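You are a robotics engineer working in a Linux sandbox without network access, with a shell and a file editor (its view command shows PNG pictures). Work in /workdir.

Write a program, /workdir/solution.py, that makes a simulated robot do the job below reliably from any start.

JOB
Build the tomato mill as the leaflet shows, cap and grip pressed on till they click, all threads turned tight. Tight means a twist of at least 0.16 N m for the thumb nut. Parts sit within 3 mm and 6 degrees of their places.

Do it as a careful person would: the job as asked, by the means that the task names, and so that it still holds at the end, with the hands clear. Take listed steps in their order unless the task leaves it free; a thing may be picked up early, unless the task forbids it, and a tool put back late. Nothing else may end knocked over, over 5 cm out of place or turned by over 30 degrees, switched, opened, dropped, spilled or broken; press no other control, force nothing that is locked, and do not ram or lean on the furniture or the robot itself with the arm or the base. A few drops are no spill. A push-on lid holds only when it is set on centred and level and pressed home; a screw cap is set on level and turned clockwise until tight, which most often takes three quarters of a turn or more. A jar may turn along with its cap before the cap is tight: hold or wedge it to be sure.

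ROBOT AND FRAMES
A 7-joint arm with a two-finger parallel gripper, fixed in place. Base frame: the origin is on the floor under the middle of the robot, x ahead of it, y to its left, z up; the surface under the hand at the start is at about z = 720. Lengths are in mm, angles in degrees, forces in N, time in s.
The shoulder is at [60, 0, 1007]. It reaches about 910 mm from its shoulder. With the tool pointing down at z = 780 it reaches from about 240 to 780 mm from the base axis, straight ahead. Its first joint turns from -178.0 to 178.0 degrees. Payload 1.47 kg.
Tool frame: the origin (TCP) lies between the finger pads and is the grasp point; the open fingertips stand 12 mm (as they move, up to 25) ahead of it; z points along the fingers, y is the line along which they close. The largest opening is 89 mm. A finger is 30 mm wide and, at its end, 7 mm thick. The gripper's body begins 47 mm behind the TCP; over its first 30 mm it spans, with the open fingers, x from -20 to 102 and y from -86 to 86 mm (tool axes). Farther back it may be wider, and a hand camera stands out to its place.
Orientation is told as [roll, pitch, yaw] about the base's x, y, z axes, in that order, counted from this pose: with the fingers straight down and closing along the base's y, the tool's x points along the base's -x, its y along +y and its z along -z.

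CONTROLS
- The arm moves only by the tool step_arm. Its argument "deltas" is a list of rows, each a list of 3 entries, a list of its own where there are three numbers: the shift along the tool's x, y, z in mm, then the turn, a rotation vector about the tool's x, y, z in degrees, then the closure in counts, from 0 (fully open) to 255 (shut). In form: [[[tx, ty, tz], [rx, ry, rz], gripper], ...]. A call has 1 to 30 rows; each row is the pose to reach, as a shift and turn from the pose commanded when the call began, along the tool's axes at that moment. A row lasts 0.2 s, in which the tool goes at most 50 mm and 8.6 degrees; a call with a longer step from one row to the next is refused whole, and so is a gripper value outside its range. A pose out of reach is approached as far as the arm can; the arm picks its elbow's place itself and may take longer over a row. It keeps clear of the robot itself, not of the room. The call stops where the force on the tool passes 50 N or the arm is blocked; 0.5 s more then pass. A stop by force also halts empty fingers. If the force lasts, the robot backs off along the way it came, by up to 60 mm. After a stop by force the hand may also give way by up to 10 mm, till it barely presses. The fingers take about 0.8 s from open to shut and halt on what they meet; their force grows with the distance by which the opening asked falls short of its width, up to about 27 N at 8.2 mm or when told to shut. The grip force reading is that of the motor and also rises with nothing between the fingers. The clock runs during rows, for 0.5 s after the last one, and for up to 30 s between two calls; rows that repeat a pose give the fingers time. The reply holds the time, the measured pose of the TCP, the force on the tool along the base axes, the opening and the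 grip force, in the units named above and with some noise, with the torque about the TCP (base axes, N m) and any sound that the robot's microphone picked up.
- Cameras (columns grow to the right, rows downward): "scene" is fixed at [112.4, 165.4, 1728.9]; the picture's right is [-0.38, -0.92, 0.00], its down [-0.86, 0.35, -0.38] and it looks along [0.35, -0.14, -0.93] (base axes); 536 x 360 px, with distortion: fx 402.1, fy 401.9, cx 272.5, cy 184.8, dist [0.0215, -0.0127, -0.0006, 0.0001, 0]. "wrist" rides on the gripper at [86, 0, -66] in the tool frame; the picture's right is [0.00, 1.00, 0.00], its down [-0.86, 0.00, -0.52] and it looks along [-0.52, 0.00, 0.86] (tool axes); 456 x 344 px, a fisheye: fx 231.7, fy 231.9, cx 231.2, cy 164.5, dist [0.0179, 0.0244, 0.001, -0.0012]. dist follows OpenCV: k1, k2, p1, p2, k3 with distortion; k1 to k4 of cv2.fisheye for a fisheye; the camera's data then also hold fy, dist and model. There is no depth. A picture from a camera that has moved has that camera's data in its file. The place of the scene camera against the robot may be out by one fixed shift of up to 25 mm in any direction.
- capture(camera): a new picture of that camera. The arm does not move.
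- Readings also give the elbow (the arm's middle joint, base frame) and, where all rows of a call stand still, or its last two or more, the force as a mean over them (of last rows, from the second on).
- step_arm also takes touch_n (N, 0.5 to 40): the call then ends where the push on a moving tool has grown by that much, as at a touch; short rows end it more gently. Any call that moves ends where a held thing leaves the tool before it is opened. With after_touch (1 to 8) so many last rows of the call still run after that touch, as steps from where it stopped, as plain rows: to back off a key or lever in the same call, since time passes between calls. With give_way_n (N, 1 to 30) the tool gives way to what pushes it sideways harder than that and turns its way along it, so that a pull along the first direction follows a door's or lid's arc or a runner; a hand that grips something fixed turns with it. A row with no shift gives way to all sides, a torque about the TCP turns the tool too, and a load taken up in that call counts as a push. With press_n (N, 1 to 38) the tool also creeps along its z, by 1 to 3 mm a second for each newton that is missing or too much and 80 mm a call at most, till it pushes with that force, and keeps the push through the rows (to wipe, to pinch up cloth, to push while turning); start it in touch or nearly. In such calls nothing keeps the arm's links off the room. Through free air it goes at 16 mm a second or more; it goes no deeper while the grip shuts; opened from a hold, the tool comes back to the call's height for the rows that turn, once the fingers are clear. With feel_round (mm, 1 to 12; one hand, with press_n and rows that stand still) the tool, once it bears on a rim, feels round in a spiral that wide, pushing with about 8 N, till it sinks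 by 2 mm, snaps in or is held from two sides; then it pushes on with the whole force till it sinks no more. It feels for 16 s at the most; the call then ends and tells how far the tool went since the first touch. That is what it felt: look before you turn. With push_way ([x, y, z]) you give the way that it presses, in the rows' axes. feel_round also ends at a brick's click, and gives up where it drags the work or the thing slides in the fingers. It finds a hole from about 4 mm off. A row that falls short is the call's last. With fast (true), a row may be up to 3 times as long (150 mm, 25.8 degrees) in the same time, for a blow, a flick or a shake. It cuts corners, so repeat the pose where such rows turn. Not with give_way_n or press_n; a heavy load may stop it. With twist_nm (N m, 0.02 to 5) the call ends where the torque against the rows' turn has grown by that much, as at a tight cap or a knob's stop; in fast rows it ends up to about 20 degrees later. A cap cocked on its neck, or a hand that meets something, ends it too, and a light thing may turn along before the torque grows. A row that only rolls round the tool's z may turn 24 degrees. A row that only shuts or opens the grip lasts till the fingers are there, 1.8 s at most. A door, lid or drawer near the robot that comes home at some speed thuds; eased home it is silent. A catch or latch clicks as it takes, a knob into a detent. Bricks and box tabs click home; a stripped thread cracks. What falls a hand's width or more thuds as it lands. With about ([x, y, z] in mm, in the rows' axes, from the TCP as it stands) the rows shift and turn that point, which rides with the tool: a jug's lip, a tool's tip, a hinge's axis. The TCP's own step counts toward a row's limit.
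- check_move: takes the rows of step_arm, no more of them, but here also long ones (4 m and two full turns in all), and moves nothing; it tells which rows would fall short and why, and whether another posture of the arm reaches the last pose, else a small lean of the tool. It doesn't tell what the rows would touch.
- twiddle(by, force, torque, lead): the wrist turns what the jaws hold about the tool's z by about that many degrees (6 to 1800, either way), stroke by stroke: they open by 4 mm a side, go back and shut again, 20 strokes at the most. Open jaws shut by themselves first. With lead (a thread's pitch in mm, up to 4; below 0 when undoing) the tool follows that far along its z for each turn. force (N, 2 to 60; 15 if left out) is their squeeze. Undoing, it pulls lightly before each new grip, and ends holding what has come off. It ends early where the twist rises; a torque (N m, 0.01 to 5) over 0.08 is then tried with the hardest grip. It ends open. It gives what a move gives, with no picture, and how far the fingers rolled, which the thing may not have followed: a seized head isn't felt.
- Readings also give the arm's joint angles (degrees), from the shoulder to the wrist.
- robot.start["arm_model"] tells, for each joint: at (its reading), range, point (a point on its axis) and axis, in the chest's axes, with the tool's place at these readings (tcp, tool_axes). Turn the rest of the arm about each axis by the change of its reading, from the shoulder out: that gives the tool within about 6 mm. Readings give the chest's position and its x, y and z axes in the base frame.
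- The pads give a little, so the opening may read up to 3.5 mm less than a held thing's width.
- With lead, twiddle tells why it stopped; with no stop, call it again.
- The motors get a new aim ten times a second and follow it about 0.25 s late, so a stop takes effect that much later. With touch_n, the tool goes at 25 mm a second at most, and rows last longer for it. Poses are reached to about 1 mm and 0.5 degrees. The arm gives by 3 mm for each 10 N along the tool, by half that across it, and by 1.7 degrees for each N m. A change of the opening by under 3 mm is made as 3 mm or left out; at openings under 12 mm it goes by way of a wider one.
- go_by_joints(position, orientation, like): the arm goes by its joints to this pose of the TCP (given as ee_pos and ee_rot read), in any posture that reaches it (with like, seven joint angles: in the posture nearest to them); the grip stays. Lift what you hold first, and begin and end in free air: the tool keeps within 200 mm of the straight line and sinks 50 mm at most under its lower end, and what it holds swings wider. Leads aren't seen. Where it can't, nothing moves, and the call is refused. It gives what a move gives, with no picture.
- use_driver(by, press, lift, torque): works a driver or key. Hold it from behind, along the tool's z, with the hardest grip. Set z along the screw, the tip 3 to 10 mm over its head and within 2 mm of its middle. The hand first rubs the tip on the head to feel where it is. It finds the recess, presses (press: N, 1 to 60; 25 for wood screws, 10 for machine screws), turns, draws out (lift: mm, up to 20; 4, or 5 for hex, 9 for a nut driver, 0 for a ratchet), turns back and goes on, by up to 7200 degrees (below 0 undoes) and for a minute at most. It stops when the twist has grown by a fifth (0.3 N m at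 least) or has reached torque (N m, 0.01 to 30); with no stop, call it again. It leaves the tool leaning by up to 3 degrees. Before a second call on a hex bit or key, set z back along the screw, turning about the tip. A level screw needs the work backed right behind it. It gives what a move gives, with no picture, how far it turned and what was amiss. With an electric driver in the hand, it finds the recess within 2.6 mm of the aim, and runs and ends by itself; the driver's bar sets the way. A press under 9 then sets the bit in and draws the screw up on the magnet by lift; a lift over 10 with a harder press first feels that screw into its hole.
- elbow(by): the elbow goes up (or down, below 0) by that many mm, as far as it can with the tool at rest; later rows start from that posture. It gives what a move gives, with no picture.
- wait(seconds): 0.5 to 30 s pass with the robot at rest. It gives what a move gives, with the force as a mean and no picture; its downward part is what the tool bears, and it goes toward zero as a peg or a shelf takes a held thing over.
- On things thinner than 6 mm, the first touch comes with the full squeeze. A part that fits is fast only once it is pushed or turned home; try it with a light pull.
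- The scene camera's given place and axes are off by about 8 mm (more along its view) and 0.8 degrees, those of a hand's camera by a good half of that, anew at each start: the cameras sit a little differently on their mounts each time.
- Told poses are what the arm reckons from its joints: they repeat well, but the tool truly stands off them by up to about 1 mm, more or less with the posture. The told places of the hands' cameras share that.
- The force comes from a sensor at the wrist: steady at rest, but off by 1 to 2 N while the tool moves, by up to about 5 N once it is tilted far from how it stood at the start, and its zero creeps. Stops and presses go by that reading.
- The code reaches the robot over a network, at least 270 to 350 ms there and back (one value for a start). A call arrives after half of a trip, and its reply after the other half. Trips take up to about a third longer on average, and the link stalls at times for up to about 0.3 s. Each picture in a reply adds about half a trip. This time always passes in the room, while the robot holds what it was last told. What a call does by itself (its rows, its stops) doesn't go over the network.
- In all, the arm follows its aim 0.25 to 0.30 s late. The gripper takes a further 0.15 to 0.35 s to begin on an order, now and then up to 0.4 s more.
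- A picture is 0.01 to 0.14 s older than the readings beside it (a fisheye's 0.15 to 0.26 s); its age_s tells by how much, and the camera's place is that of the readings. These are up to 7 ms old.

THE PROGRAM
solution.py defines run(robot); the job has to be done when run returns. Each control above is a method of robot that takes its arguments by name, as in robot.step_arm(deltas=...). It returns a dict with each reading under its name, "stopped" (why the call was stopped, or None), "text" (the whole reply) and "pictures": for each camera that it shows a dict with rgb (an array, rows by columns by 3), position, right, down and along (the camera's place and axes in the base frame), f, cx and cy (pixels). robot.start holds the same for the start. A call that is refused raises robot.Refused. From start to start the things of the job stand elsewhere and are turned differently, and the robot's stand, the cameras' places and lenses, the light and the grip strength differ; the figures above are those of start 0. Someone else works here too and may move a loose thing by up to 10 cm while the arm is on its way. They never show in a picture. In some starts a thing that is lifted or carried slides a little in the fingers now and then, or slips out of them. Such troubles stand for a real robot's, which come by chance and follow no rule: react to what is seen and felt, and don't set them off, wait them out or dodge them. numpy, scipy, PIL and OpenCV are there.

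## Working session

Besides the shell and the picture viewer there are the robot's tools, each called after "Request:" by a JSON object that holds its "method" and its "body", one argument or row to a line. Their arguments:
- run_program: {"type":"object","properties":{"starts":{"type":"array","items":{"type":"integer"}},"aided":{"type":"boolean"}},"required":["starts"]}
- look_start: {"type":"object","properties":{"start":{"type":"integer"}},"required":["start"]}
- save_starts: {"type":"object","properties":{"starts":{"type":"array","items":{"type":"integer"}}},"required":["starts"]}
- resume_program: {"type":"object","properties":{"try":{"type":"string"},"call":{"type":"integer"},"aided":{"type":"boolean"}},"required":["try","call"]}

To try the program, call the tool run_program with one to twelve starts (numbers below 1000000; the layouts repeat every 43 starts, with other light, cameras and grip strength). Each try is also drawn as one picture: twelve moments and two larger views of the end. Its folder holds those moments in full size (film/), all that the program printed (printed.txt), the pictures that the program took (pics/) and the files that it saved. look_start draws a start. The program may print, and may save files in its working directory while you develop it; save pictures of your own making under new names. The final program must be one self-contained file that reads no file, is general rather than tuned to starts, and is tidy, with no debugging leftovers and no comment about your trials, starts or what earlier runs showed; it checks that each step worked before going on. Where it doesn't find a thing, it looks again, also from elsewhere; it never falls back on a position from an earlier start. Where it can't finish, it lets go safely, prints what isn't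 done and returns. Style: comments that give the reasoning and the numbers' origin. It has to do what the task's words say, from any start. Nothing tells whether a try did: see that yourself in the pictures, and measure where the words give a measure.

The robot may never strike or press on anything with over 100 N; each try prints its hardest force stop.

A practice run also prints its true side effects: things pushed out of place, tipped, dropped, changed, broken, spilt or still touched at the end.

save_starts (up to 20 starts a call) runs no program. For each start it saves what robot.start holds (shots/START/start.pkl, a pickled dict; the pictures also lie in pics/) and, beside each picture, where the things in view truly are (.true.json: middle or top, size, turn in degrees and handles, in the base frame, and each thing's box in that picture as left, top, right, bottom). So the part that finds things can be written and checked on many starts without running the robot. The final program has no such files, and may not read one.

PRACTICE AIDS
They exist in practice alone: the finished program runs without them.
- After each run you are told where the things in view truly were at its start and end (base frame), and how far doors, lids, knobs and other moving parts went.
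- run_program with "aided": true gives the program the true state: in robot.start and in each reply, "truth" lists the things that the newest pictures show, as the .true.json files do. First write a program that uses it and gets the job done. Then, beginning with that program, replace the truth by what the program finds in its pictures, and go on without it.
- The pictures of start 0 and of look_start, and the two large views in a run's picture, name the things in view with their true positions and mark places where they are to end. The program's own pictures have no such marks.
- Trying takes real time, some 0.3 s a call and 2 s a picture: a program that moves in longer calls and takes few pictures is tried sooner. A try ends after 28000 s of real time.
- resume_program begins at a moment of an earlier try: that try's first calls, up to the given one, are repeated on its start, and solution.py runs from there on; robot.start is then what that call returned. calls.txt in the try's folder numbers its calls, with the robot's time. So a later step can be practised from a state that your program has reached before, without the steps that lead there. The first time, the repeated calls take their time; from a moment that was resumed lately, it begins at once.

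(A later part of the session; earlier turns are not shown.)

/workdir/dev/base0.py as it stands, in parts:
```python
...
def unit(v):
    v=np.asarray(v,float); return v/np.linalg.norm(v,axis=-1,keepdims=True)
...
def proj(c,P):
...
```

```bash
cd /workdir/dev; cat > viz.py <<'EOF'
from base0 import *
def crop(c,P,half,n=400,gain=1.2):
    P=np.asarray(P,float); al=unit(P-c['position']); rt=np.cross(al,[0,0,1.])
    rt=unit(rt) if np.linalg.norm(rt)>.15 else -np.array(c['right']); dn=np.cross(al,rt)
    g=np.linspace(-half,half,n); m=proj(c,P+g[None,:,None]*rt+g[:,None,None]*dn).astype(np.float32)
    return cv2.convertScaleAbs(cv2.remap(c['rgb'][...,::-1].copy(),m[...,0],m[...,1],cv2.INTER_CUBIC),alpha=gain)
def sheet(L,cols,fn):
    L=list(L)
    while len(L)%cols: L.append(np.zeros_like(L[0]))
    cv2.imwrite('/workdir/v/'+fn,np.vstack([np.hstack(L[i:i+cols]) for i in range(0,len(L),cols)]))
EOF
python3 -c "
from viz import *
S=pickle.load(open('../runs/008_start42/shots.pkl','rb'))
H={'sieve disc':58,'red hopper':120,'catch bowl':70,'mill stand':140,'bridge bar':115,'mill crank':48,'mill paddle':75}
L=[]
for i,c in enumerate(S):
    n,P=c['tag']; im=crop(c,P,H.get(n,25)); cv2.putText(im,str(i),(5,20),0,.6,(255,0,255),2); L.append(im)
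sheet(L[:15]+L[17:18],4,'a.png'); sheet(L[15:17]+L[19:],5,'b.png')
"
```

```text
(no output)
```

View /workdir/v/a.png

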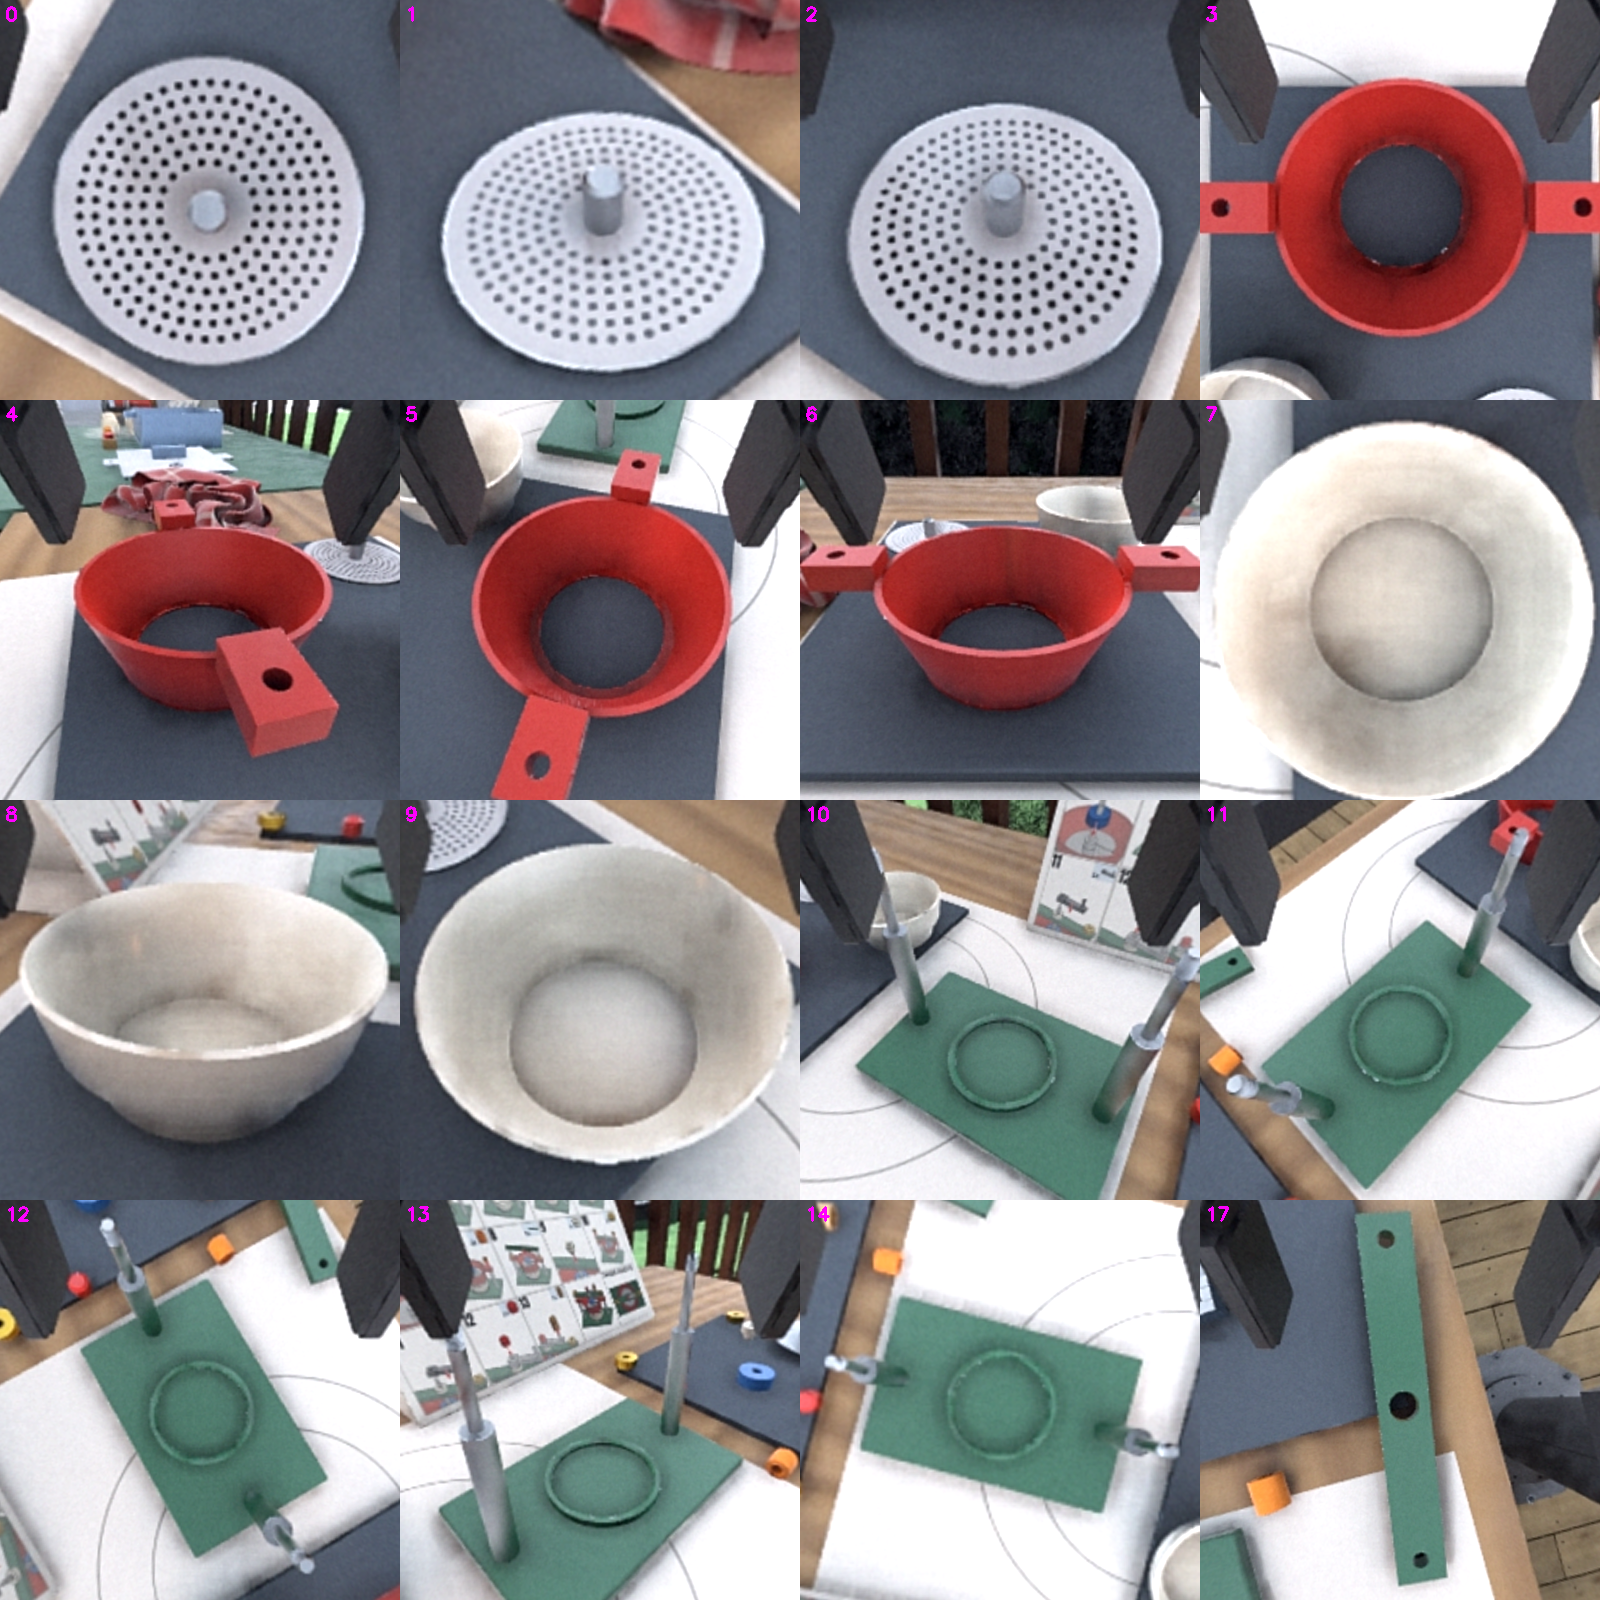

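View /workdir/v/b.png

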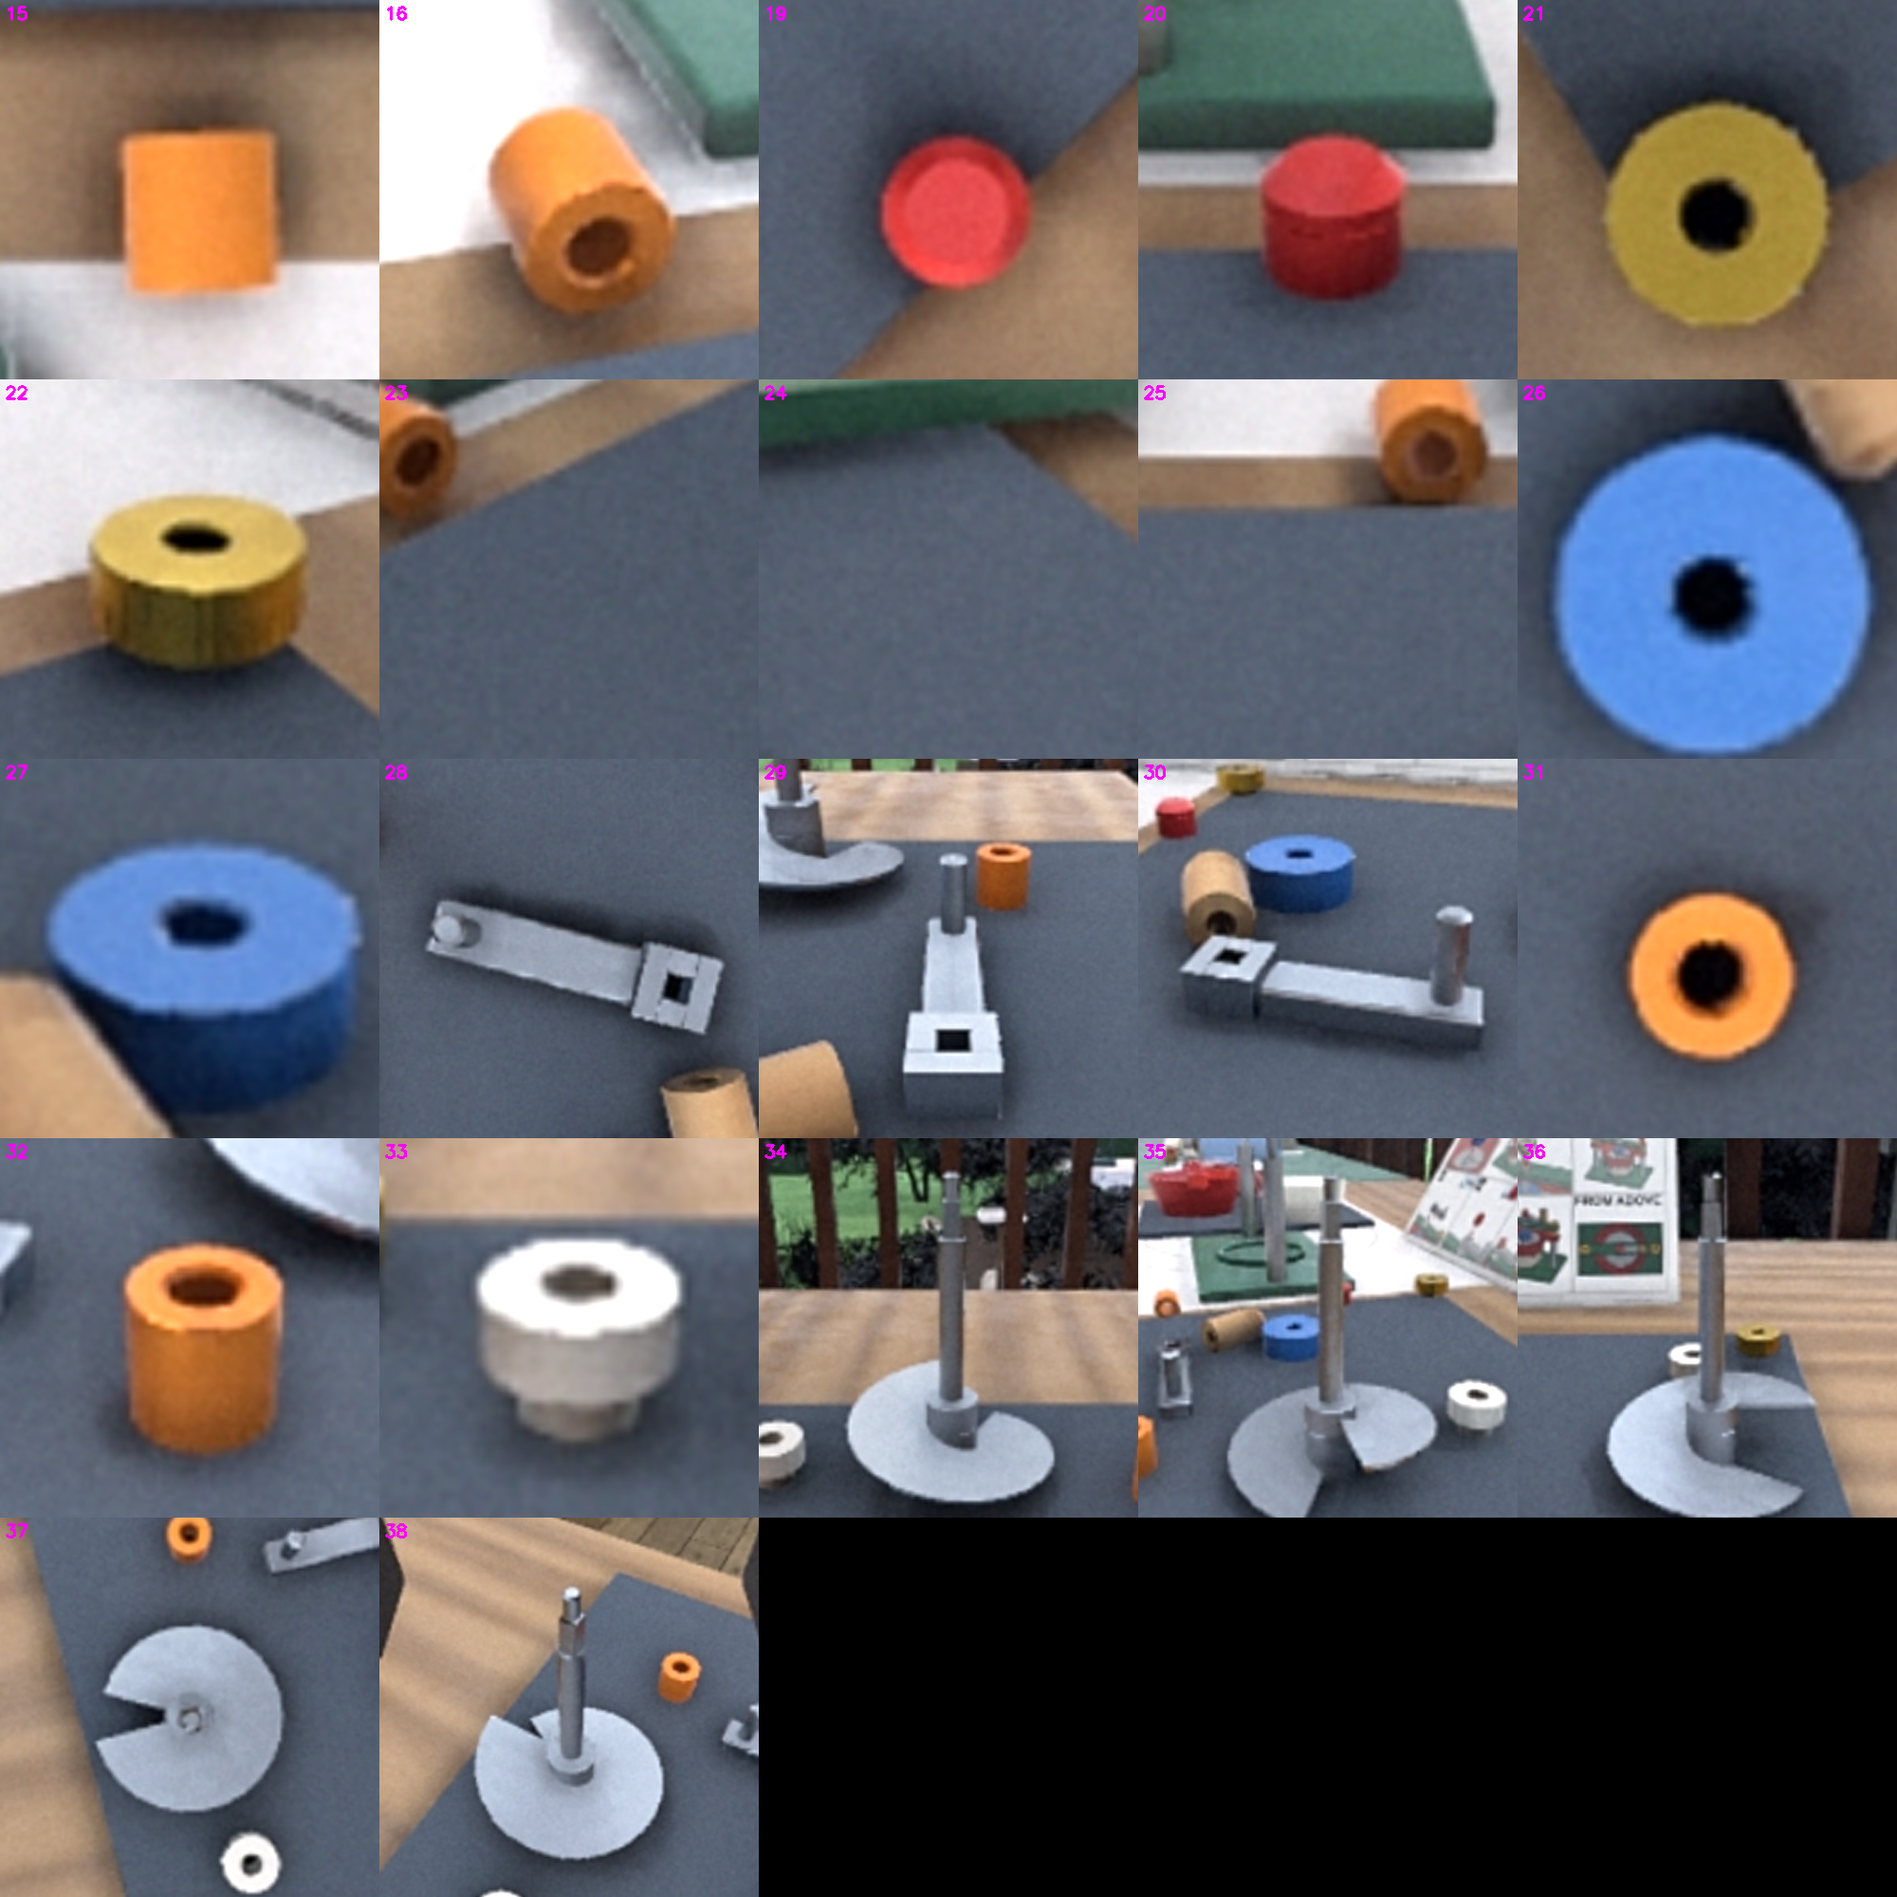

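```bash
mkdir -p /workdir/dev/src; cd /workdir/dev; cat > src/10_geom.py <<'EOF'
import itertools

import cv2
import numpy as np
from scipy.spatial.transform import Rotation

X, Y, Z = np.eye(3)
DOWN = np.diag([-1.0, 1.0, -1.0])   # the tool's axes at roll = pitch = yaw = 0


class Trouble(Exception):
    """A step did not work out; the caller may try it again."""


# ---------------------------------------------------------------- geometry

def norm(v):
    return np.linalg.norm(v, axis=-1)


def unit(v):
    v = np.asarray(v, float)
    return v / np.maximum(norm(v), 1e-12)[..., None]


def turn(vector):
    """Rotation matrix of a rotation vector in degrees."""
    return cv2.Rodrigues(np.radians(np.asarray(vector, float)))[0]


def turn_of(matrix):
    return Rotation.from_matrix(matrix).as_rotvec(degrees=True)


def angle_between(a, b):
    return np.degrees(np.arctan2(norm(np.cross(a, b)), np.dot(a, b)))


def swing(a, b):
    """The smallest rotation that takes direction a to direction b."""
    axis = np.cross(a, b)
    if norm(axis) < 1e-9:
        axis = np.cross(a, X if abs(a[0]) < 0.9 else Y)
    return turn(unit(axis) * angle_between(a, b))


def heading(v):
    return np.degrees(np.arctan2(v[1], v[0]))


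def wrap(angle, period=360.0):
    return (angle + period / 2) % period - period / 2


class Pose:
    """A rigid placement; a @ b chains two, a(points) places points."""

    def __init__(self, p=(0, 0, 0), R=None):
        self.p = np.array(p, float)
        self.R = np.eye(3) if R is None else np.array(R, float)

    def __matmul__(self, other):
        return Pose(self(other.p), self.R @ other.R)

    def __call__(self, points):
        return np.asarray(points, float) @ self.R.T + self.p

    def local(self, points):
        return (np.asarray(points, float) - self.p) @ self.R

    def inverse(self):
        return Pose(-self.p @ self.R, self.R.T)

    def shifted(self, shift):
        return Pose(self.p + shift, self.R)

    def turned(self, R, about=None):
        about = self.p if about is None else about
        return Pose(about + R @ (self.p - about), R @ self.R)

    @property
    def axis(self):
        return self.R[:, 2]

    @property
    def tilt(self):
        return angle_between(self.axis, Z)

    @property
    def yaw(self):
        return heading((swing(self.axis, Z) @ self.R)[:, 0])


def upright(p, yaw=0.0):
    return Pose(p, turn(Z * yaw))


EOF
cat > src/20_solids.py <<'EOF'
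# ---------------------------------------------------------------- solids
# Each solid tells the signed distance of points from it, and its edges as seen
# from an eye: curves, each as (points, tangents), sampled about `step` mm apart.

def line(a, b, step):
    a, b = np.asarray(a, float), np.asarray(b, float)
    n = max(1, round(norm(b - a) / step))
    return a + np.outer((np.arange(n) + 0.5) / n, b - a), np.tile(unit(b - a), (n, 1))


class Box:
    def __init__(self, x, y, z):
        low, high = np.array([x, y, z], float).T
        self.middle, self.half = (low + high) / 2, np.abs(high - low) / 2

    def distance(self, points):
        q = np.abs(points - self.middle) - self.half
        return norm(np.maximum(q, 0)) + np.minimum(q.max(-1), 0)

    def edges(self, eye, step):
        for k, signs in itertools.product(range(3), itertools.product((-1, 1), repeat=2)):
            ends = [self.middle + self.half * np.insert(signs, k, s) for s in (-1, 1)]
            yield line(*ends, step)


class Lathe:
    """The outline [(radius, z), ...], a closed polygon, spun round a line along z."""

    def __init__(self, outline, x=0.0):
        self.outline = np.array(outline, float)
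        self.origin = X * x
        self.middle = self.origin + Z * (self.outline[:, 1].min() + self.outline[:, 1].max()) / 2
        self.half = np.array([self.outline[:, 0].max()] * 2 + [np.ptp(self.outline[:, 1]) / 2])
        self.sides = [(a, b) for a, b in zip(self.outline, np.roll(self.outline, -1, 0)) if a[0] or b[0]]

    def distance(self, points):
        r, z = np.hypot(points[..., 0] - self.origin[0], points[..., 1]), points[..., 2]
        square, inside = np.full(r.shape, np.inf), np.zeros(r.shape, bool)
        for (r0, z0), (r1, z1) in self.sides:
            dr, dz, u, v = r1 - r0, z1 - z0, r - r0, z - z0
            t = np.clip((u * dr + v * dz) / (dr * dr + dz * dz), 0, 1)
            square = np.minimum(square, (u - t * dr) ** 2 + (v - t * dz) ** 2)
            if dz:
                inside ^= ((z0 > z) != (z1 > z)) & (u < v * dr / dz)
        return np.where(inside, -1, 1) * np.sqrt(square)

    def edges(self, eye, step):
        eye = eye - self.origin
        for r, z in self.outline[self.outline[:, 0] > 0]:
            a = np.linspace(0, 2 * np.pi, max(12, 4 * round(1.6 * r / step)), endpoint=False)
            yield (self.origin + np.c_[r * np.cos(a), r * np.sin(a), z + 0 * a],
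                   np.c_[-np.sin(a), np.cos(a), 0 * a])
        for (r0, z0), (r1, z1) in self.sides:
            # A cone's outline lies where its surface is tangent to the line of sight.
            if abs(z1 - z0) > 2.5:
                cosine = (r0 + (r1 - r0) * (eye[2] - z0) / (z1 - z0)) / max(norm(eye[:2]), 1e-6)
                for side in (-1, 1) if abs(cosine) < 1 else ():
                    a = np.arctan2(eye[1], eye[0]) + side * np.arccos(cosine)
                    out = np.array([np.cos(a), np.sin(a), 0])
                    yield line(self.origin + out * r0 + Z * z0, self.origin + out * r1 + Z * z1, step)


def rod(radius, bottom, top, x=0.0):
    return Lathe([(0, bottom), (radius, bottom), (radius, top), (0, top)], x)


class Blade:
    """The paddle's blade: a 2 mm sheet that winds from one azimuth and height to another."""

    def __init__(self, radius, start, end, low, high):
        self.radius, self.start, self.span = radius, np.radians(start), np.radians(end - start)
        self.low, self.rise = low, high - low
        self.middle, self.half = Z * (low + high) / 2, np.array([radius, radius, self.rise / 2 + 2])

    def at(self, share, r):
        a = self.start + share * self.span
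        return np.stack([r * np.cos(a), r * np.sin(a), self.low + share * self.rise], -1)

    def distance(self, points):
        r = np.hypot(points[..., 0], points[..., 1])
        a = np.arctan2(points[..., 1], points[..., 0])
        share = np.clip(0.5 + wrap(a - self.start - self.span / 2, 2 * np.pi) / self.span, 0, 1)
        return norm(points - self.at(share, np.minimum(r, self.radius - 1))) - 1

    def edges(self, eye, step):
        share = np.linspace(0, 1, round(abs(self.span) * self.radius / step))
        rim = self.at(share, self.radius)
        yield rim, unit(np.gradient(rim, axis=0))
        for end in np.array([0.0, 1.0]):
            yield line(self.at(end, 12), self.at(end, self.radius), step)


class Shape:
    """The union of some solids, less some holes."""

    def __init__(self, solids, holes=()):
        self.solids, self.holes = list(solids), list(holes)
        low = np.min([s.middle - s.half for s in solids], axis=0)
        high = np.max([s.middle + s.half for s in solids], axis=0)
        self.box = Box(*zip(low, high))
        self.middle, self.radius = self.box.middle, norm(self.box.half)

    def distance(self, points):
        d = np.min([s.distance(points) for s in self.solids], axis=0)
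        for hole in self.holes:
            d = np.maximum(d, -hole.distance(points))
        return d

    def edges(self, eye, step):
        curves = [c for s in self.solids + self.holes for c in s.edges(eye, step)]
        points, tangents = (np.vstack(c) for c in zip(*curves))
        on_surface = np.abs(self.distance(points)) < 0.45
        self.ids = np.concatenate([np.full(len(c[0]), i) for i, c in enumerate(curves)])[on_surface]
        return points[on_surface], tangents[on_surface]

    def blocks(self, starts, ends, margin=0.0):
        """Which of these straight lines pass through the shape (grown by margin)?"""
        starts, ends = np.broadcast_arrays(starts, ends)
        length, way = norm(ends - starts), unit(ends - starts)
        with np.errstate(divide='ignore', invalid='ignore'):
            cuts = [(self.middle + s * (self.box.half + max(margin, 0) + 0.5) - starts) / way for s in (-1, 1)]
        t = np.maximum(np.nanmax(np.minimum(*cuts), axis=1), 0)
        last = np.minimum(np.nanmin(np.maximum(*cuts), axis=1), length)
        hit, live = np.zeros(len(t), bool), np.flatnonzero(t < last)
        while len(live):
            d = self.distance(starts[live] + way[live] * t[live, None]) - margin
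            hit[live] = d < 0
            t[live] += np.maximum(d, 0.8)
            live = live[(d >= 0) & (t[live] < last[live])]
        return hit


EOF
cat > meas.py <<'EOF'
import sys,pickle
exec(open('src/10_geom.py').read()); exec(open('src/20_solids.py').read())
import base0
def tipz(w): return 12+np.sqrt(55**2-(w/2-8.9)**2)-42
def hand(w):
    t=tipz(w); h=w/2; S=[]
    for s in (-1,1):
        S+=[Box((-15,15),(s*h,s*(h+7)),(t-39,t)),Box((-10,10),(s*(h+6),s*(h+14)),(t-45,t-9)),Box((-16,16),(s*h,s*(h+24)),(t-60,t-38)),Box((-16,16),(s*10,s*(h+42)),(-90,t-50))]
    return Shape(S+[Box((-22,22),(-54,54),(-160,-47))])
class V:
    mount=Pose()
    def __init__(s,c,src):
        s.c=c; s.img=cv2.cvtColor(c['rgb'],cv2.COLOR_RGB2Lab).astype(np.float32); s.tool=Pose(c['p'],c['R']); s.w=c['w']
        A=np.array([c['right'],c['down'],c['along']]).T; U,_,W=np.linalg.svd(A); s.told=Pose(c['position'],U@W)
        if src=='ee': s.told=s.tool@NOM
        if src=='mix': s.told=Pose((Pose(s.tool.p,s.told.R@NOM.R.T)@NOM).p,s.told.R)
        s.own=Pose()
    @property
    def cam(s): return s.told@s.own@V.mount
    def proj(s,P):
        k=s.cam; return base0.proj(dict(s.c,position=k.p,right=k.R[:,0],down=k.R[:,1],along=k.R[:,2]),P)
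NOM=Pose([86.5,0,-67.5],np.array([[0,1,0],[-.856,0,-.517],[-.517,0,.856]]).T/[1,1.00001,1.00001])
def samples(v,shape,pose,step,rng,others=(),nohand=False):
    eye=v.cam.p; e=pose.local(eye); P,T=shape.edges(e,step); ids=shape.ids
    ok=~shape.blocks(P+unit(e-P)*.8,e,-.15); W=pose(P)
    if not nohand: ok&=~hand(v.w).blocks(v.tool.local(W),v.tool.local(eye),3)
    for sh,po in others:
        if sh is not shape or po is not pose: ok&=~sh.blocks(po.local(W+unit(eye-W)*2),po.local(eye),.5)
    uv=v.proj(W); ok&=(uv>8).all(1)&(uv<[447,335]).all(1)&(norm(uv-[231,164])<255)
    P,T,W,uv,ids=P[ok],T[ok],W[ok],uv[ok],ids[ok]
    if len(P)<3: return None
    t=unit(v.proj(W+.1*T@pose.R.T)-uv); n=t[:,::-1]*[1,-1]
    s=np.arange(-rng-1,rng+1.01,.5)
    m=(uv[:,None,None]+n[:,None,None]*s[None,:,None,None]+t[:,None,None]*np.array([-1,0,1.])[None,None,:,None]).astype(np.float32)
    pr=cv2.remap(v.img,m[...,0].reshape(len(P),-1),m[...,1].reshape(len(P),-1),cv2.INTER_CUBIC).reshape(len(P),len(s),3,3).mean(2)
    g=norm((pr[:,2:]-pr[:,:-2])*[1,1.5,1.5]); s=s[1:-1]
    pk=(g[:,1:-1]>=g[:,:-2])&(g[:,1:-1]>g[:,2:]); sc=pk*np.sqrt(g[:,1:-1])*np.exp(-.5*(s[1:-1]/(rng*.7))**2)
    k=sc.argmax(1)+1; i=np.arange(len(P)); a,b,c=g[i,k-1],g[i,k],g[i,k+1]
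    off=s[k]+.25*(a-c)/np.minimum(a-2*b+c,-1e-6); w=np.clip((b-4)/15,0,1)*(sc.max(1)>0); off=np.where(w>0,off,0)
    G=np.stack([((v.proj(W+.1*d)-uv)*n).sum(1)*10 for d in np.eye(3)],1)
    return dict(P=P,T=T,W=W,uv=uv,n=n,off=off,w=w,G=G,ids=ids)
def bundle(views,things,ranges=(10,8,6,4,3,2,2),mount=True,own=0,maxd=330,fixed=()):
    n=len(things); N=6+6*n+6*len(views)
    for rng in ranges:
        rows=[];data=[]
        for vi,v in enumerate(views):
            for j,(sh,po) in enumerate(things):
                if norm(v.cam.p-po(sh.middle))>maxd: continue
                d=samples(v,sh,po,max(1.5,sh.radius/25),rng,things)
                if d is None: continue
                J=np.zeros((len(d['W']),N)); k=v.cam
                J[:,:3]=-d['G']@k.R; J[:,3:6]=-np.cross(d['W']-k.p,d['G'])@k.R*np.pi/180
                J[:,6+6*n+6*vi:][:,:6]=J[:,:6]
                J[:,6+6*j:9+6*j]=d['G']; J[:,9+6*j:12+6*j]=np.cross(d['W']-po.p,d['G'])*np.pi/180
                rows.append((J,d['off'],d['w'])); data.append((vi,j,d))
        J,r,w=[np.concatenate(a) for a in zip(*rows)]; x=np.zeros(N); x0=np.zeros(N)
        pri=np.full(N,1e-2); pri[:6]=1e-2 if mount else 1e9; pri[6+6*n:]=np.tile([1/own**2]*3+[1/(own*.1)**2]*3,len(views))*3 if own else 1e9
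        for j in range(n):
            if j not in fixed: pri[9+6*j:11+6*j]=1e6
            else: pri[9+6*j:11+6*j]=1e-2
        for vi,v in enumerate(views): x0[6+6*n+6*vi:][:6]=np.r_[v.own.p,turn_of(v.own.R)]
        for it in range(8):
            ww=w/(1+((r-J@x)/max(.5,rng/4))**2)**2; x=np.linalg.solve((J.T*ww)@J+np.diag(pri),(J.T*ww)@r-pri*x0)
        V.mount=V.mount@Pose(x[:3],turn(x[3:6]))
        for j,(sh,po) in enumerate(things): po.p+=x[6+6*j:9+6*j]; po.R=turn(x[9+6*j:12+6*j])@po.R
        for vi,v in enumerate(views): y=x[6+6*n+6*vi:]; v.own=v.own@Pose(y[:3],turn(y[3:6]))
    print('rng',rng,'med',np.median(np.abs(r-J@x)[w>.5]).round(3),'mount',V.mount.p.round(2),turn_of(V.mount.R).round(2))
    return data
def overlay(v,things,P,half,n=400,gain=1.1,nohand=False):
    k=v.cam; P=np.asarray(P,float); al=unit(P-k.p); rt=np.cross(al,Z); rt=unit(rt) if norm(rt)>.15 else unit(np.cross(al,k.R[:,1])); dn=np.cross(al,rt)
    g=np.linspace(-half,half,n); m=v.proj(P+g[None,:,None]*rt+g[:,None,None]*dn).astype(np.float32)
    im=cv2.convertScaleAbs(cv2.remap(v.c['rgb'][...,::-1].copy(),m[...,0],m[...,1],cv2.INTER_CUBIC),alpha=gain)
    for sh,po in things:
        d=samples(v,sh,po,half/50,2,things,nohand)
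        if d is None: continue
        q=d['W']-k.p; q=q/(q@al)[:,None]*norm(P-k.p)
        for x,y in zip(q@rt,q@dn): cv2.circle(im,(int(((x/half+1)/2*(n-1))*16),int(((y/half+1)/2*(n-1))*16)),14,(255,0,255),-1,cv2.LINE_AA,4)
    return im
from viz import sheet
EOF
cat > shapes0.py <<'EOF'
def post(x): return Lathe([(0,10),(8,10),(8,118),(4,118),(4,172),(2.5,176),(0,176)],x)
SH={
'mill stand':Shape([Box((-110,110),(-70,70),(0,10)),Lathe([(38,10),(42,10),(42,15),(38,15)]),post(-92),post(92)]),
'catch bowl':Shape([Lathe([(0,0),(36,0),(50,25),(57,51),(54.5,51),(47.5,25),(34,3),(0,3)])]),
'red hopper':Shape([Lathe([(43,0),(52,0),(52,4),(69.5,56),(67,56),(49.5,4),(43,3)]),Box((68,106),(-13,13),(49,65)),Box((-106,-68),(-13,13),(49,65))],[rod(5,48.8,65.2,92),rod(5,48.8,65.2,-92)]),
'sieve disc':Shape([Lathe([(0,0),(48.5,0),(48.5,3),(6,3),(6,23),(0,23)])]),
'mill paddle':Shape([Lathe([(0,0),(11,0),(11,26),(5,26),(5,101),(0,101)]),Box((-3.5,3.5),(-3.5,3.5),(101,115)),rod(3,115,125),Blade(44,15,345,2,22)]),
'press weight':Shape([Lathe([(5.5,0),(20,0),(20,16),(5.5,16)])]),
'orange sleeve':Shape([Lathe([(4.8,0),(10,0),(10,20),(4.8,20)])]),
'bridge bar':Shape([Box((-106,106),(-15,15),(0,10))],[rod(5,-.2,10.2,92),rod(5,-.2,10.2,-92),rod(8.5,-.2,10.2)]),
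'flanged bush':Shape([Lathe([(5.5,0),(8,0),(8,10),(13,10),(13,20),(5.5,20)])]),
'mill crank':Shape([Box((-10,10),(-10,10),(0,12)),Box((10,68),(-7,7),(1,11)),rod(4,11,34,60)],[Box((-4,4),(-4,4),(-.2,12.2))]),
'thumb nut':Shape([Lathe([(4.5,0),(8,0),(8,4),(14,4),(14,15),(4.5,15)])]),
'red cap':Shape([Lathe([(3,0),(9.5,0),(9.5,12),(6,16),(0,16),(0,10),(3,10)])]),
'wooden grip':Shape([Lathe([(4,0),(11,0),(11,34),(8,38),(0,38),(0,24),(4,24)])]),
}
def from_truth(t):
    sh=SH[t['name']]; R=turn(Z*t['yaw']); return sh,Pose(np.array(t['centre'])-R@sh.middle,R)
EOF
cat > m1.py <<'EOF'
from meas import *
exec(open('shapes0.py').read())
S=pickle.load(open('../runs/008_start42/shots.pkl','rb'))
tr={(t['name'],tuple(t['centre'])):t for c in S for t in c['truth']}
tr=[t for t in tr.values() if t['name'] in SH and not t['tilt']]
import time
for src in ('told','ee','mix'):
    t0=time.time(); V.mount=Pose(); vs=[V(c,src) for c in S]; th=[from_truth(t) for t in tr]
    bundle(vs,th,(8,6,4,3,2),maxd=260); print(src,time.time()-t0)
    print([(t['name'][:9],(po(sh.middle)-t['centre']).round(1).tolist()) for t,(sh,po) in zip(tr,th)])
    if src=='told': pickle.dump((V.mount,[po for sh,po in th],tr),open('m1.pkl','wb'))
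EOF
python3 m1.py
```

```text
rng 2 med 0.376 mount [ 0.93  3.05 -2.97] [-0.2   0.06  0.05]
told 8.391180515289307
[('mill stan', [-0.4, -0.5, 0.6]), ('catch bow', [0.0, -0.3, 1.0]), ('red hoppe', [0.2, -0.3, 0.9]), ('sieve dis', [-1.0, -0.3, 1.4]), ('mill padd', [-0.2, -0.6, 2.1]), ('press wei', [-0.2, -0.5, 0.9]), ('orange sl', [-0.1, -0.7, 1.0]), ('flanged b', [-0.2, -0.2, 0.8]), ('mill cran', [-0.3, -0.5, 2.3]), ('thumb nut', [-0.3, -0.3, 1.3]), ('thumb nut', [-0.0, -0.2, 1.1]), ('red cap', [-0.4, -0.5, 1.7])]
rng 2 med 0.394 mount [ 0.92  2.57 -1.67] [-0.17  0.05  0.09]
ee 8.085892677307129
[('mill stan', [0.0, 0.1, -0.9]), ('catch bow', [0.4, 0.4, -0.2]), ('red hoppe', [0.5, 0.4, -0.5]), ('sieve dis', [-0.5, -0.0, 0.5]), ('mill padd', [0.2, 0.1, 1.7]), ('press wei', [0.1, 0.1, -0.4]), ('orange sl', [0.3, 0.1, -0.2]), ('flanged b', [0.2, 0.7, -0.2]), ('mill cran', [-0.0, 0.2, 1.1]), ('thumb nut', [0.1, 0.2, -0.1]), ('thumb nut', [0.1, 0.9, 0.4]), ('red cap', [0.1, 0.1, 0.4])]
rng 2 med 0.389 mount [ 0.96  2.46 -1.68] [-0.2   0.03  0.07]
mix 8.0034339427948
[('mill stan', [0.0, 0.2, -0.8]), ('catch bow', [0.4, 0.5, -0.3]), ('red hoppe', [0.5, 0.4, -0.4]), ('sieve dis', [-0.6, 0.1, 0.4]), ('mill padd', [0.1, 0.2, 1.8]), ('press wei', [0.1, 0.1, -0.5]), ('orange sl', [0.3, 0.1, -0.3]), ('flanged b', [0.1, 0.7, -0.2]), ('mill cran', [0.0, 0.2, 1.0]), ('thumb nut', [0.1, 0.2, -0.2]), ('thumb nut', [0.1, 0.8, 0.3]), ('red cap', [0.1, 0.0, 0.4])]
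```

```bash
cd /workdir/dev; cat >> meas.py <<'EOF'
def report(data,things,names,which=None):
    for j,(sh,po) in enumerate(things):
        if which and names[j] not in which: continue
        D=[d for vi,jj,d in data if jj==j]
        if not D: continue
        P,T,G,off,w=[np.concatenate([d[k] for d in D]) for k in ('P','T','G','off','w')]; G=G@po.R
        out=[]
        for s in sh.solids+sh.holes:
            if isinstance(s,Lathe):
                q=P-s.origin; r=np.hypot(q[:,0],q[:,1]); rad=unit(q*[1,1,0]); cur=[]
                for r0,z0 in s.outline:
                    if r0: cur.append((f'({r0:g},{z0:g})',(abs(r-r0)<.01)&(abs(q[:,2]-z0)<.01),[rad,Z+0*rad],(r0,z0)))
                for (r0,z0),(r1,z1) in s.sides:
                    if abs(z1-z0)>2.5: cur.append((f'side{r0:g},{z0:g}-{z1:g}',(abs(T[:,2])>.1)&(abs(r-r0-(r1-r0)*(q[:,2]-z0)/(z1-z0))<.01)&((q[:,2]-z0)*(q[:,2]-z1)<0),[rad],((r0+r1)/2,)))
                for nm,m,dirs,base in cur:
                    if (w[m]>.3).sum()<8: continue
                    J=np.stack([(G*d).sum(1)[m] for d in dirs],1); x=np.zeros(len(dirs))
                    for it in range(10): ww=w[m]/(1+((off[m]-J@x)/.6)**2)**2; x=np.linalg.solve((J.T*ww)@J+np.eye(len(x))*.1,(J.T*ww)@off[m])
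                    out.append(f'{nm}>{",".join(f"{a:.1f}" for a in x+base)}'+(f'@{s.origin[0]:g}' if s.origin[0] else '')+f'[{ww.sum():.0f}]')
            elif isinstance(s,Box):
                q=P-s.middle; on=abs(abs(q)-s.half)<.01; m=(on.sum(1)>=2)&(abs(q)<s.half+.01).all(1)
                if m.sum()<8: continue
                J=np.stack([G[m,k]*(on[m,k]&(q[m,k]*sg>0)) for k in range(3) for sg in (-1,1)],1); x=np.zeros(6)
                for it in range(10): ww=w[m]/(1+((off[m]-J@x)/.6)**2)**2; x=np.linalg.solve((J.T*ww)@J+np.eye(6)*.1,(J.T*ww)@off[m])
                out.append('box'+str((np.array([s.middle[k]+sg*s.half[k] for k in range(3) for sg in (-1,1)])+x).round(1).tolist()))
        print(names[j],'z0 %.1f'%po.p[2],' '.join(out))
EOF
cat > m2.py <<'EOF'
from meas import *
exec(open('shapes0.py').read())
S=pickle.load(open('../runs/008_start42/shots.pkl','rb'))
V.mount,poses,tr=pickle.load(open('m1.pkl','rb')); vs=[V(c,'told') for c in S]; th=[(SH[t['name']],po) for t,po in zip(tr,poses)]; names=[t['name'] for t in tr]
bundle(vs,th,(4,3,2),own=.5,maxd=260)
data=bundle(vs,th,(3,),own=.5,maxd=260)
report(data,th,names)
print('own',np.std([v.own.p for v in vs],0).round(2),np.std([turn_of(v.own.R) for v in vs],0).round(3))
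L=[overlay(vs[i],th,P,h,500) for i,P,h in [(13,[485,92,860],45),(10,[485,-92,860],45),(13,[485,0,735],55),(8,[580,205,755],70),(4,[433,295,765],100),(5,[433,295,750],80),(35,[460,-370,750],55),(35,[460,-370,835],30),(38,[460,-370,835],30),(30,[395,-274,747],48),(22,[604,-161,737],22),(20,[524,-160,738],18)]]
sheet(L,4,'a.png')
EOF
python3 m2.py
```

```text
rng 2 med 0.33 mount [ 1.04  3.22 -3.04] [-0.17  0.04  0.06]
rng 3 med 0.366 mount [ 1.07  3.18 -3.05] [-0.18  0.04  0.06]
mill stand z0 720.6 box[-109.8, 109.8, -70.0, 69.8, -0.1, 9.8] (38,10)>37.8,12.2[14] (42,10)>42.5,12.2[31] (42,15)>42.9,15.4[96] (38,15)>39.5,15.5[63] side42,10-15>42.7[4] (8,10)>8.3,11.6@-92[16] (8,118)>8.6,117.7@-92[20] (4,118)>3.8,118.0@-92[13] (4,172)>4.3,172.3@-92[8] (2.5,176)>3.1,176.5@-92[17] side8,10-118>8.8@-92[70] side4,118-172>3.9@-92[28] (8,10)>8.6,12.3@92[26] (8,118)>8.8,117.2@92[23] (4,118)>3.6,118.1@92[15] (4,172)>4.2,171.9@92[9] (2.5,176)>3.0,177.1@92[32] side8,10-118>8.8@92[90] side4,118-172>3.9@92[39]
catch bowl z0 730.5 (36,0)>39.1,0.6[23] (50,25)>51.4,25.4[2] (57,51)>57.1,50.9[318] (54.5,51)>55.2,52.0[155] (34,3)>34.9,1.6[18] side36,0-25>44.7[13] side50,25-51>53.6[8]
red hopper z0 730.6 (43,0)>42.8,1.1[97] (52,0)>52.9,1.0[49] (52,4)>53.3,3.5[15] (69.5,56)>69.5,55.8[286] (67,56)>65.8,55.8[256] (49.5,4)>49.4,3.7[43] (43,3)>42.5,3.1[96] side52,4-56>61.5[27] box[68.3, 106.0, -13.0, 12.9, 49.9, 65.4] box[-105.9, -68.1, -13.1, 13.0, 50.0, 65.6] (5,65.2)>4.6,65.5@92[45] (5,48.8)>5.2,49.3@-92[4] (5,65.2)>4.6,65.7@-92[37]
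sieve disc z0 730.9 (48.5,0)>48.5,2.9[66] (48.5,3)>48.5,3.0[268] (6,3)>5.9,3.0[16] (6,23)>6.4,22.0[18] side6,3-23>5.9[22]
mill paddle z0 731.0 (11,26)>11.1,25.5[39] (5,26)>5.7,26.8[6] (5,101)>4.8,101.2[25] side11,0-26>10.8[32] side5,26-101>4.9[225] box[-3.2, 3.0, -3.4, 3.1, 100.9, 115.1] (3,115)>3.2,115.0[22] (3,125)>2.1,125.0[28] side3,115-125>2.9[16]
press weight z0 730.9 (5.5,0)>5.2,1.1[21] (20,0)>20.0,0.4[196] (20,16)>20.0,16.0[971] (5.5,16)>5.2,15.3[230] side20,0-16>20.0[148] side5.5,16-0>5.3[20]
orange sleeve z0 731.1 (4.8,0)>4.6,0.4[14] (10,0)>10.0,0.4[170] (10,20)>10.1,19.9[336] (4.8,20)>4.2,19.2[120] side10,0-20>10.0[182] side4.8,20-0>4.3[10]
flanged bush z0 730.8 (5.5,0)>5.3,-0.3[8] (8,0)>8.1,0.9[57] (13,10)>13.0,9.4[146] (13,20)>13.2,20.1[251] (5.5,20)>4.9,20.2[122] side8,0-10>8.3[13] side13,10-20>13.1[62] side5.5,20-0>4.8[14]
mill crank z0 732.3 box[-9.9, 10.1, -10.1, 10.1, -0.8, 12.0] box[9.9, 67.3, -7.0, 7.4, 1.6, 11.2] (4,11)>3.9,10.2@60[16] (4,34)>3.9,33.7@60[21] side4,11-34>4.0@60[38] box[-3.5, 3.7, -3.7, 3.5, -0.4, 12.1]
thumb nut z0 730.8 (4.5,0)>4.8,0.0[12] (8,0)>8.3,0.2[7] (14,4)>13.9,4.2[60] (14,15)>14.0,14.9[228] (4.5,15)>4.3,15.1[55] side14,4-15>14.0[24] side4.5,15-0>4.1[5]
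thumb nut z0 730.8 (8,0)>8.2,1.0[6] (14,4)>13.6,4.1[21] (14,15)>14.1,14.9[104] (4.5,15)>4.2,14.9[31] side14,4-15>13.9[16]
red cap z0 731.7 (9.5,0)>9.3,-0.5[105] (9.5,12)>9.6,12.2[197] (6,16)>6.5,15.4[89] side9.5,0-12>9.3[79] side9.5,12-16>7.9[32]
own [0.11 0.13 0.15] [0.005 0.005 0.006]
```

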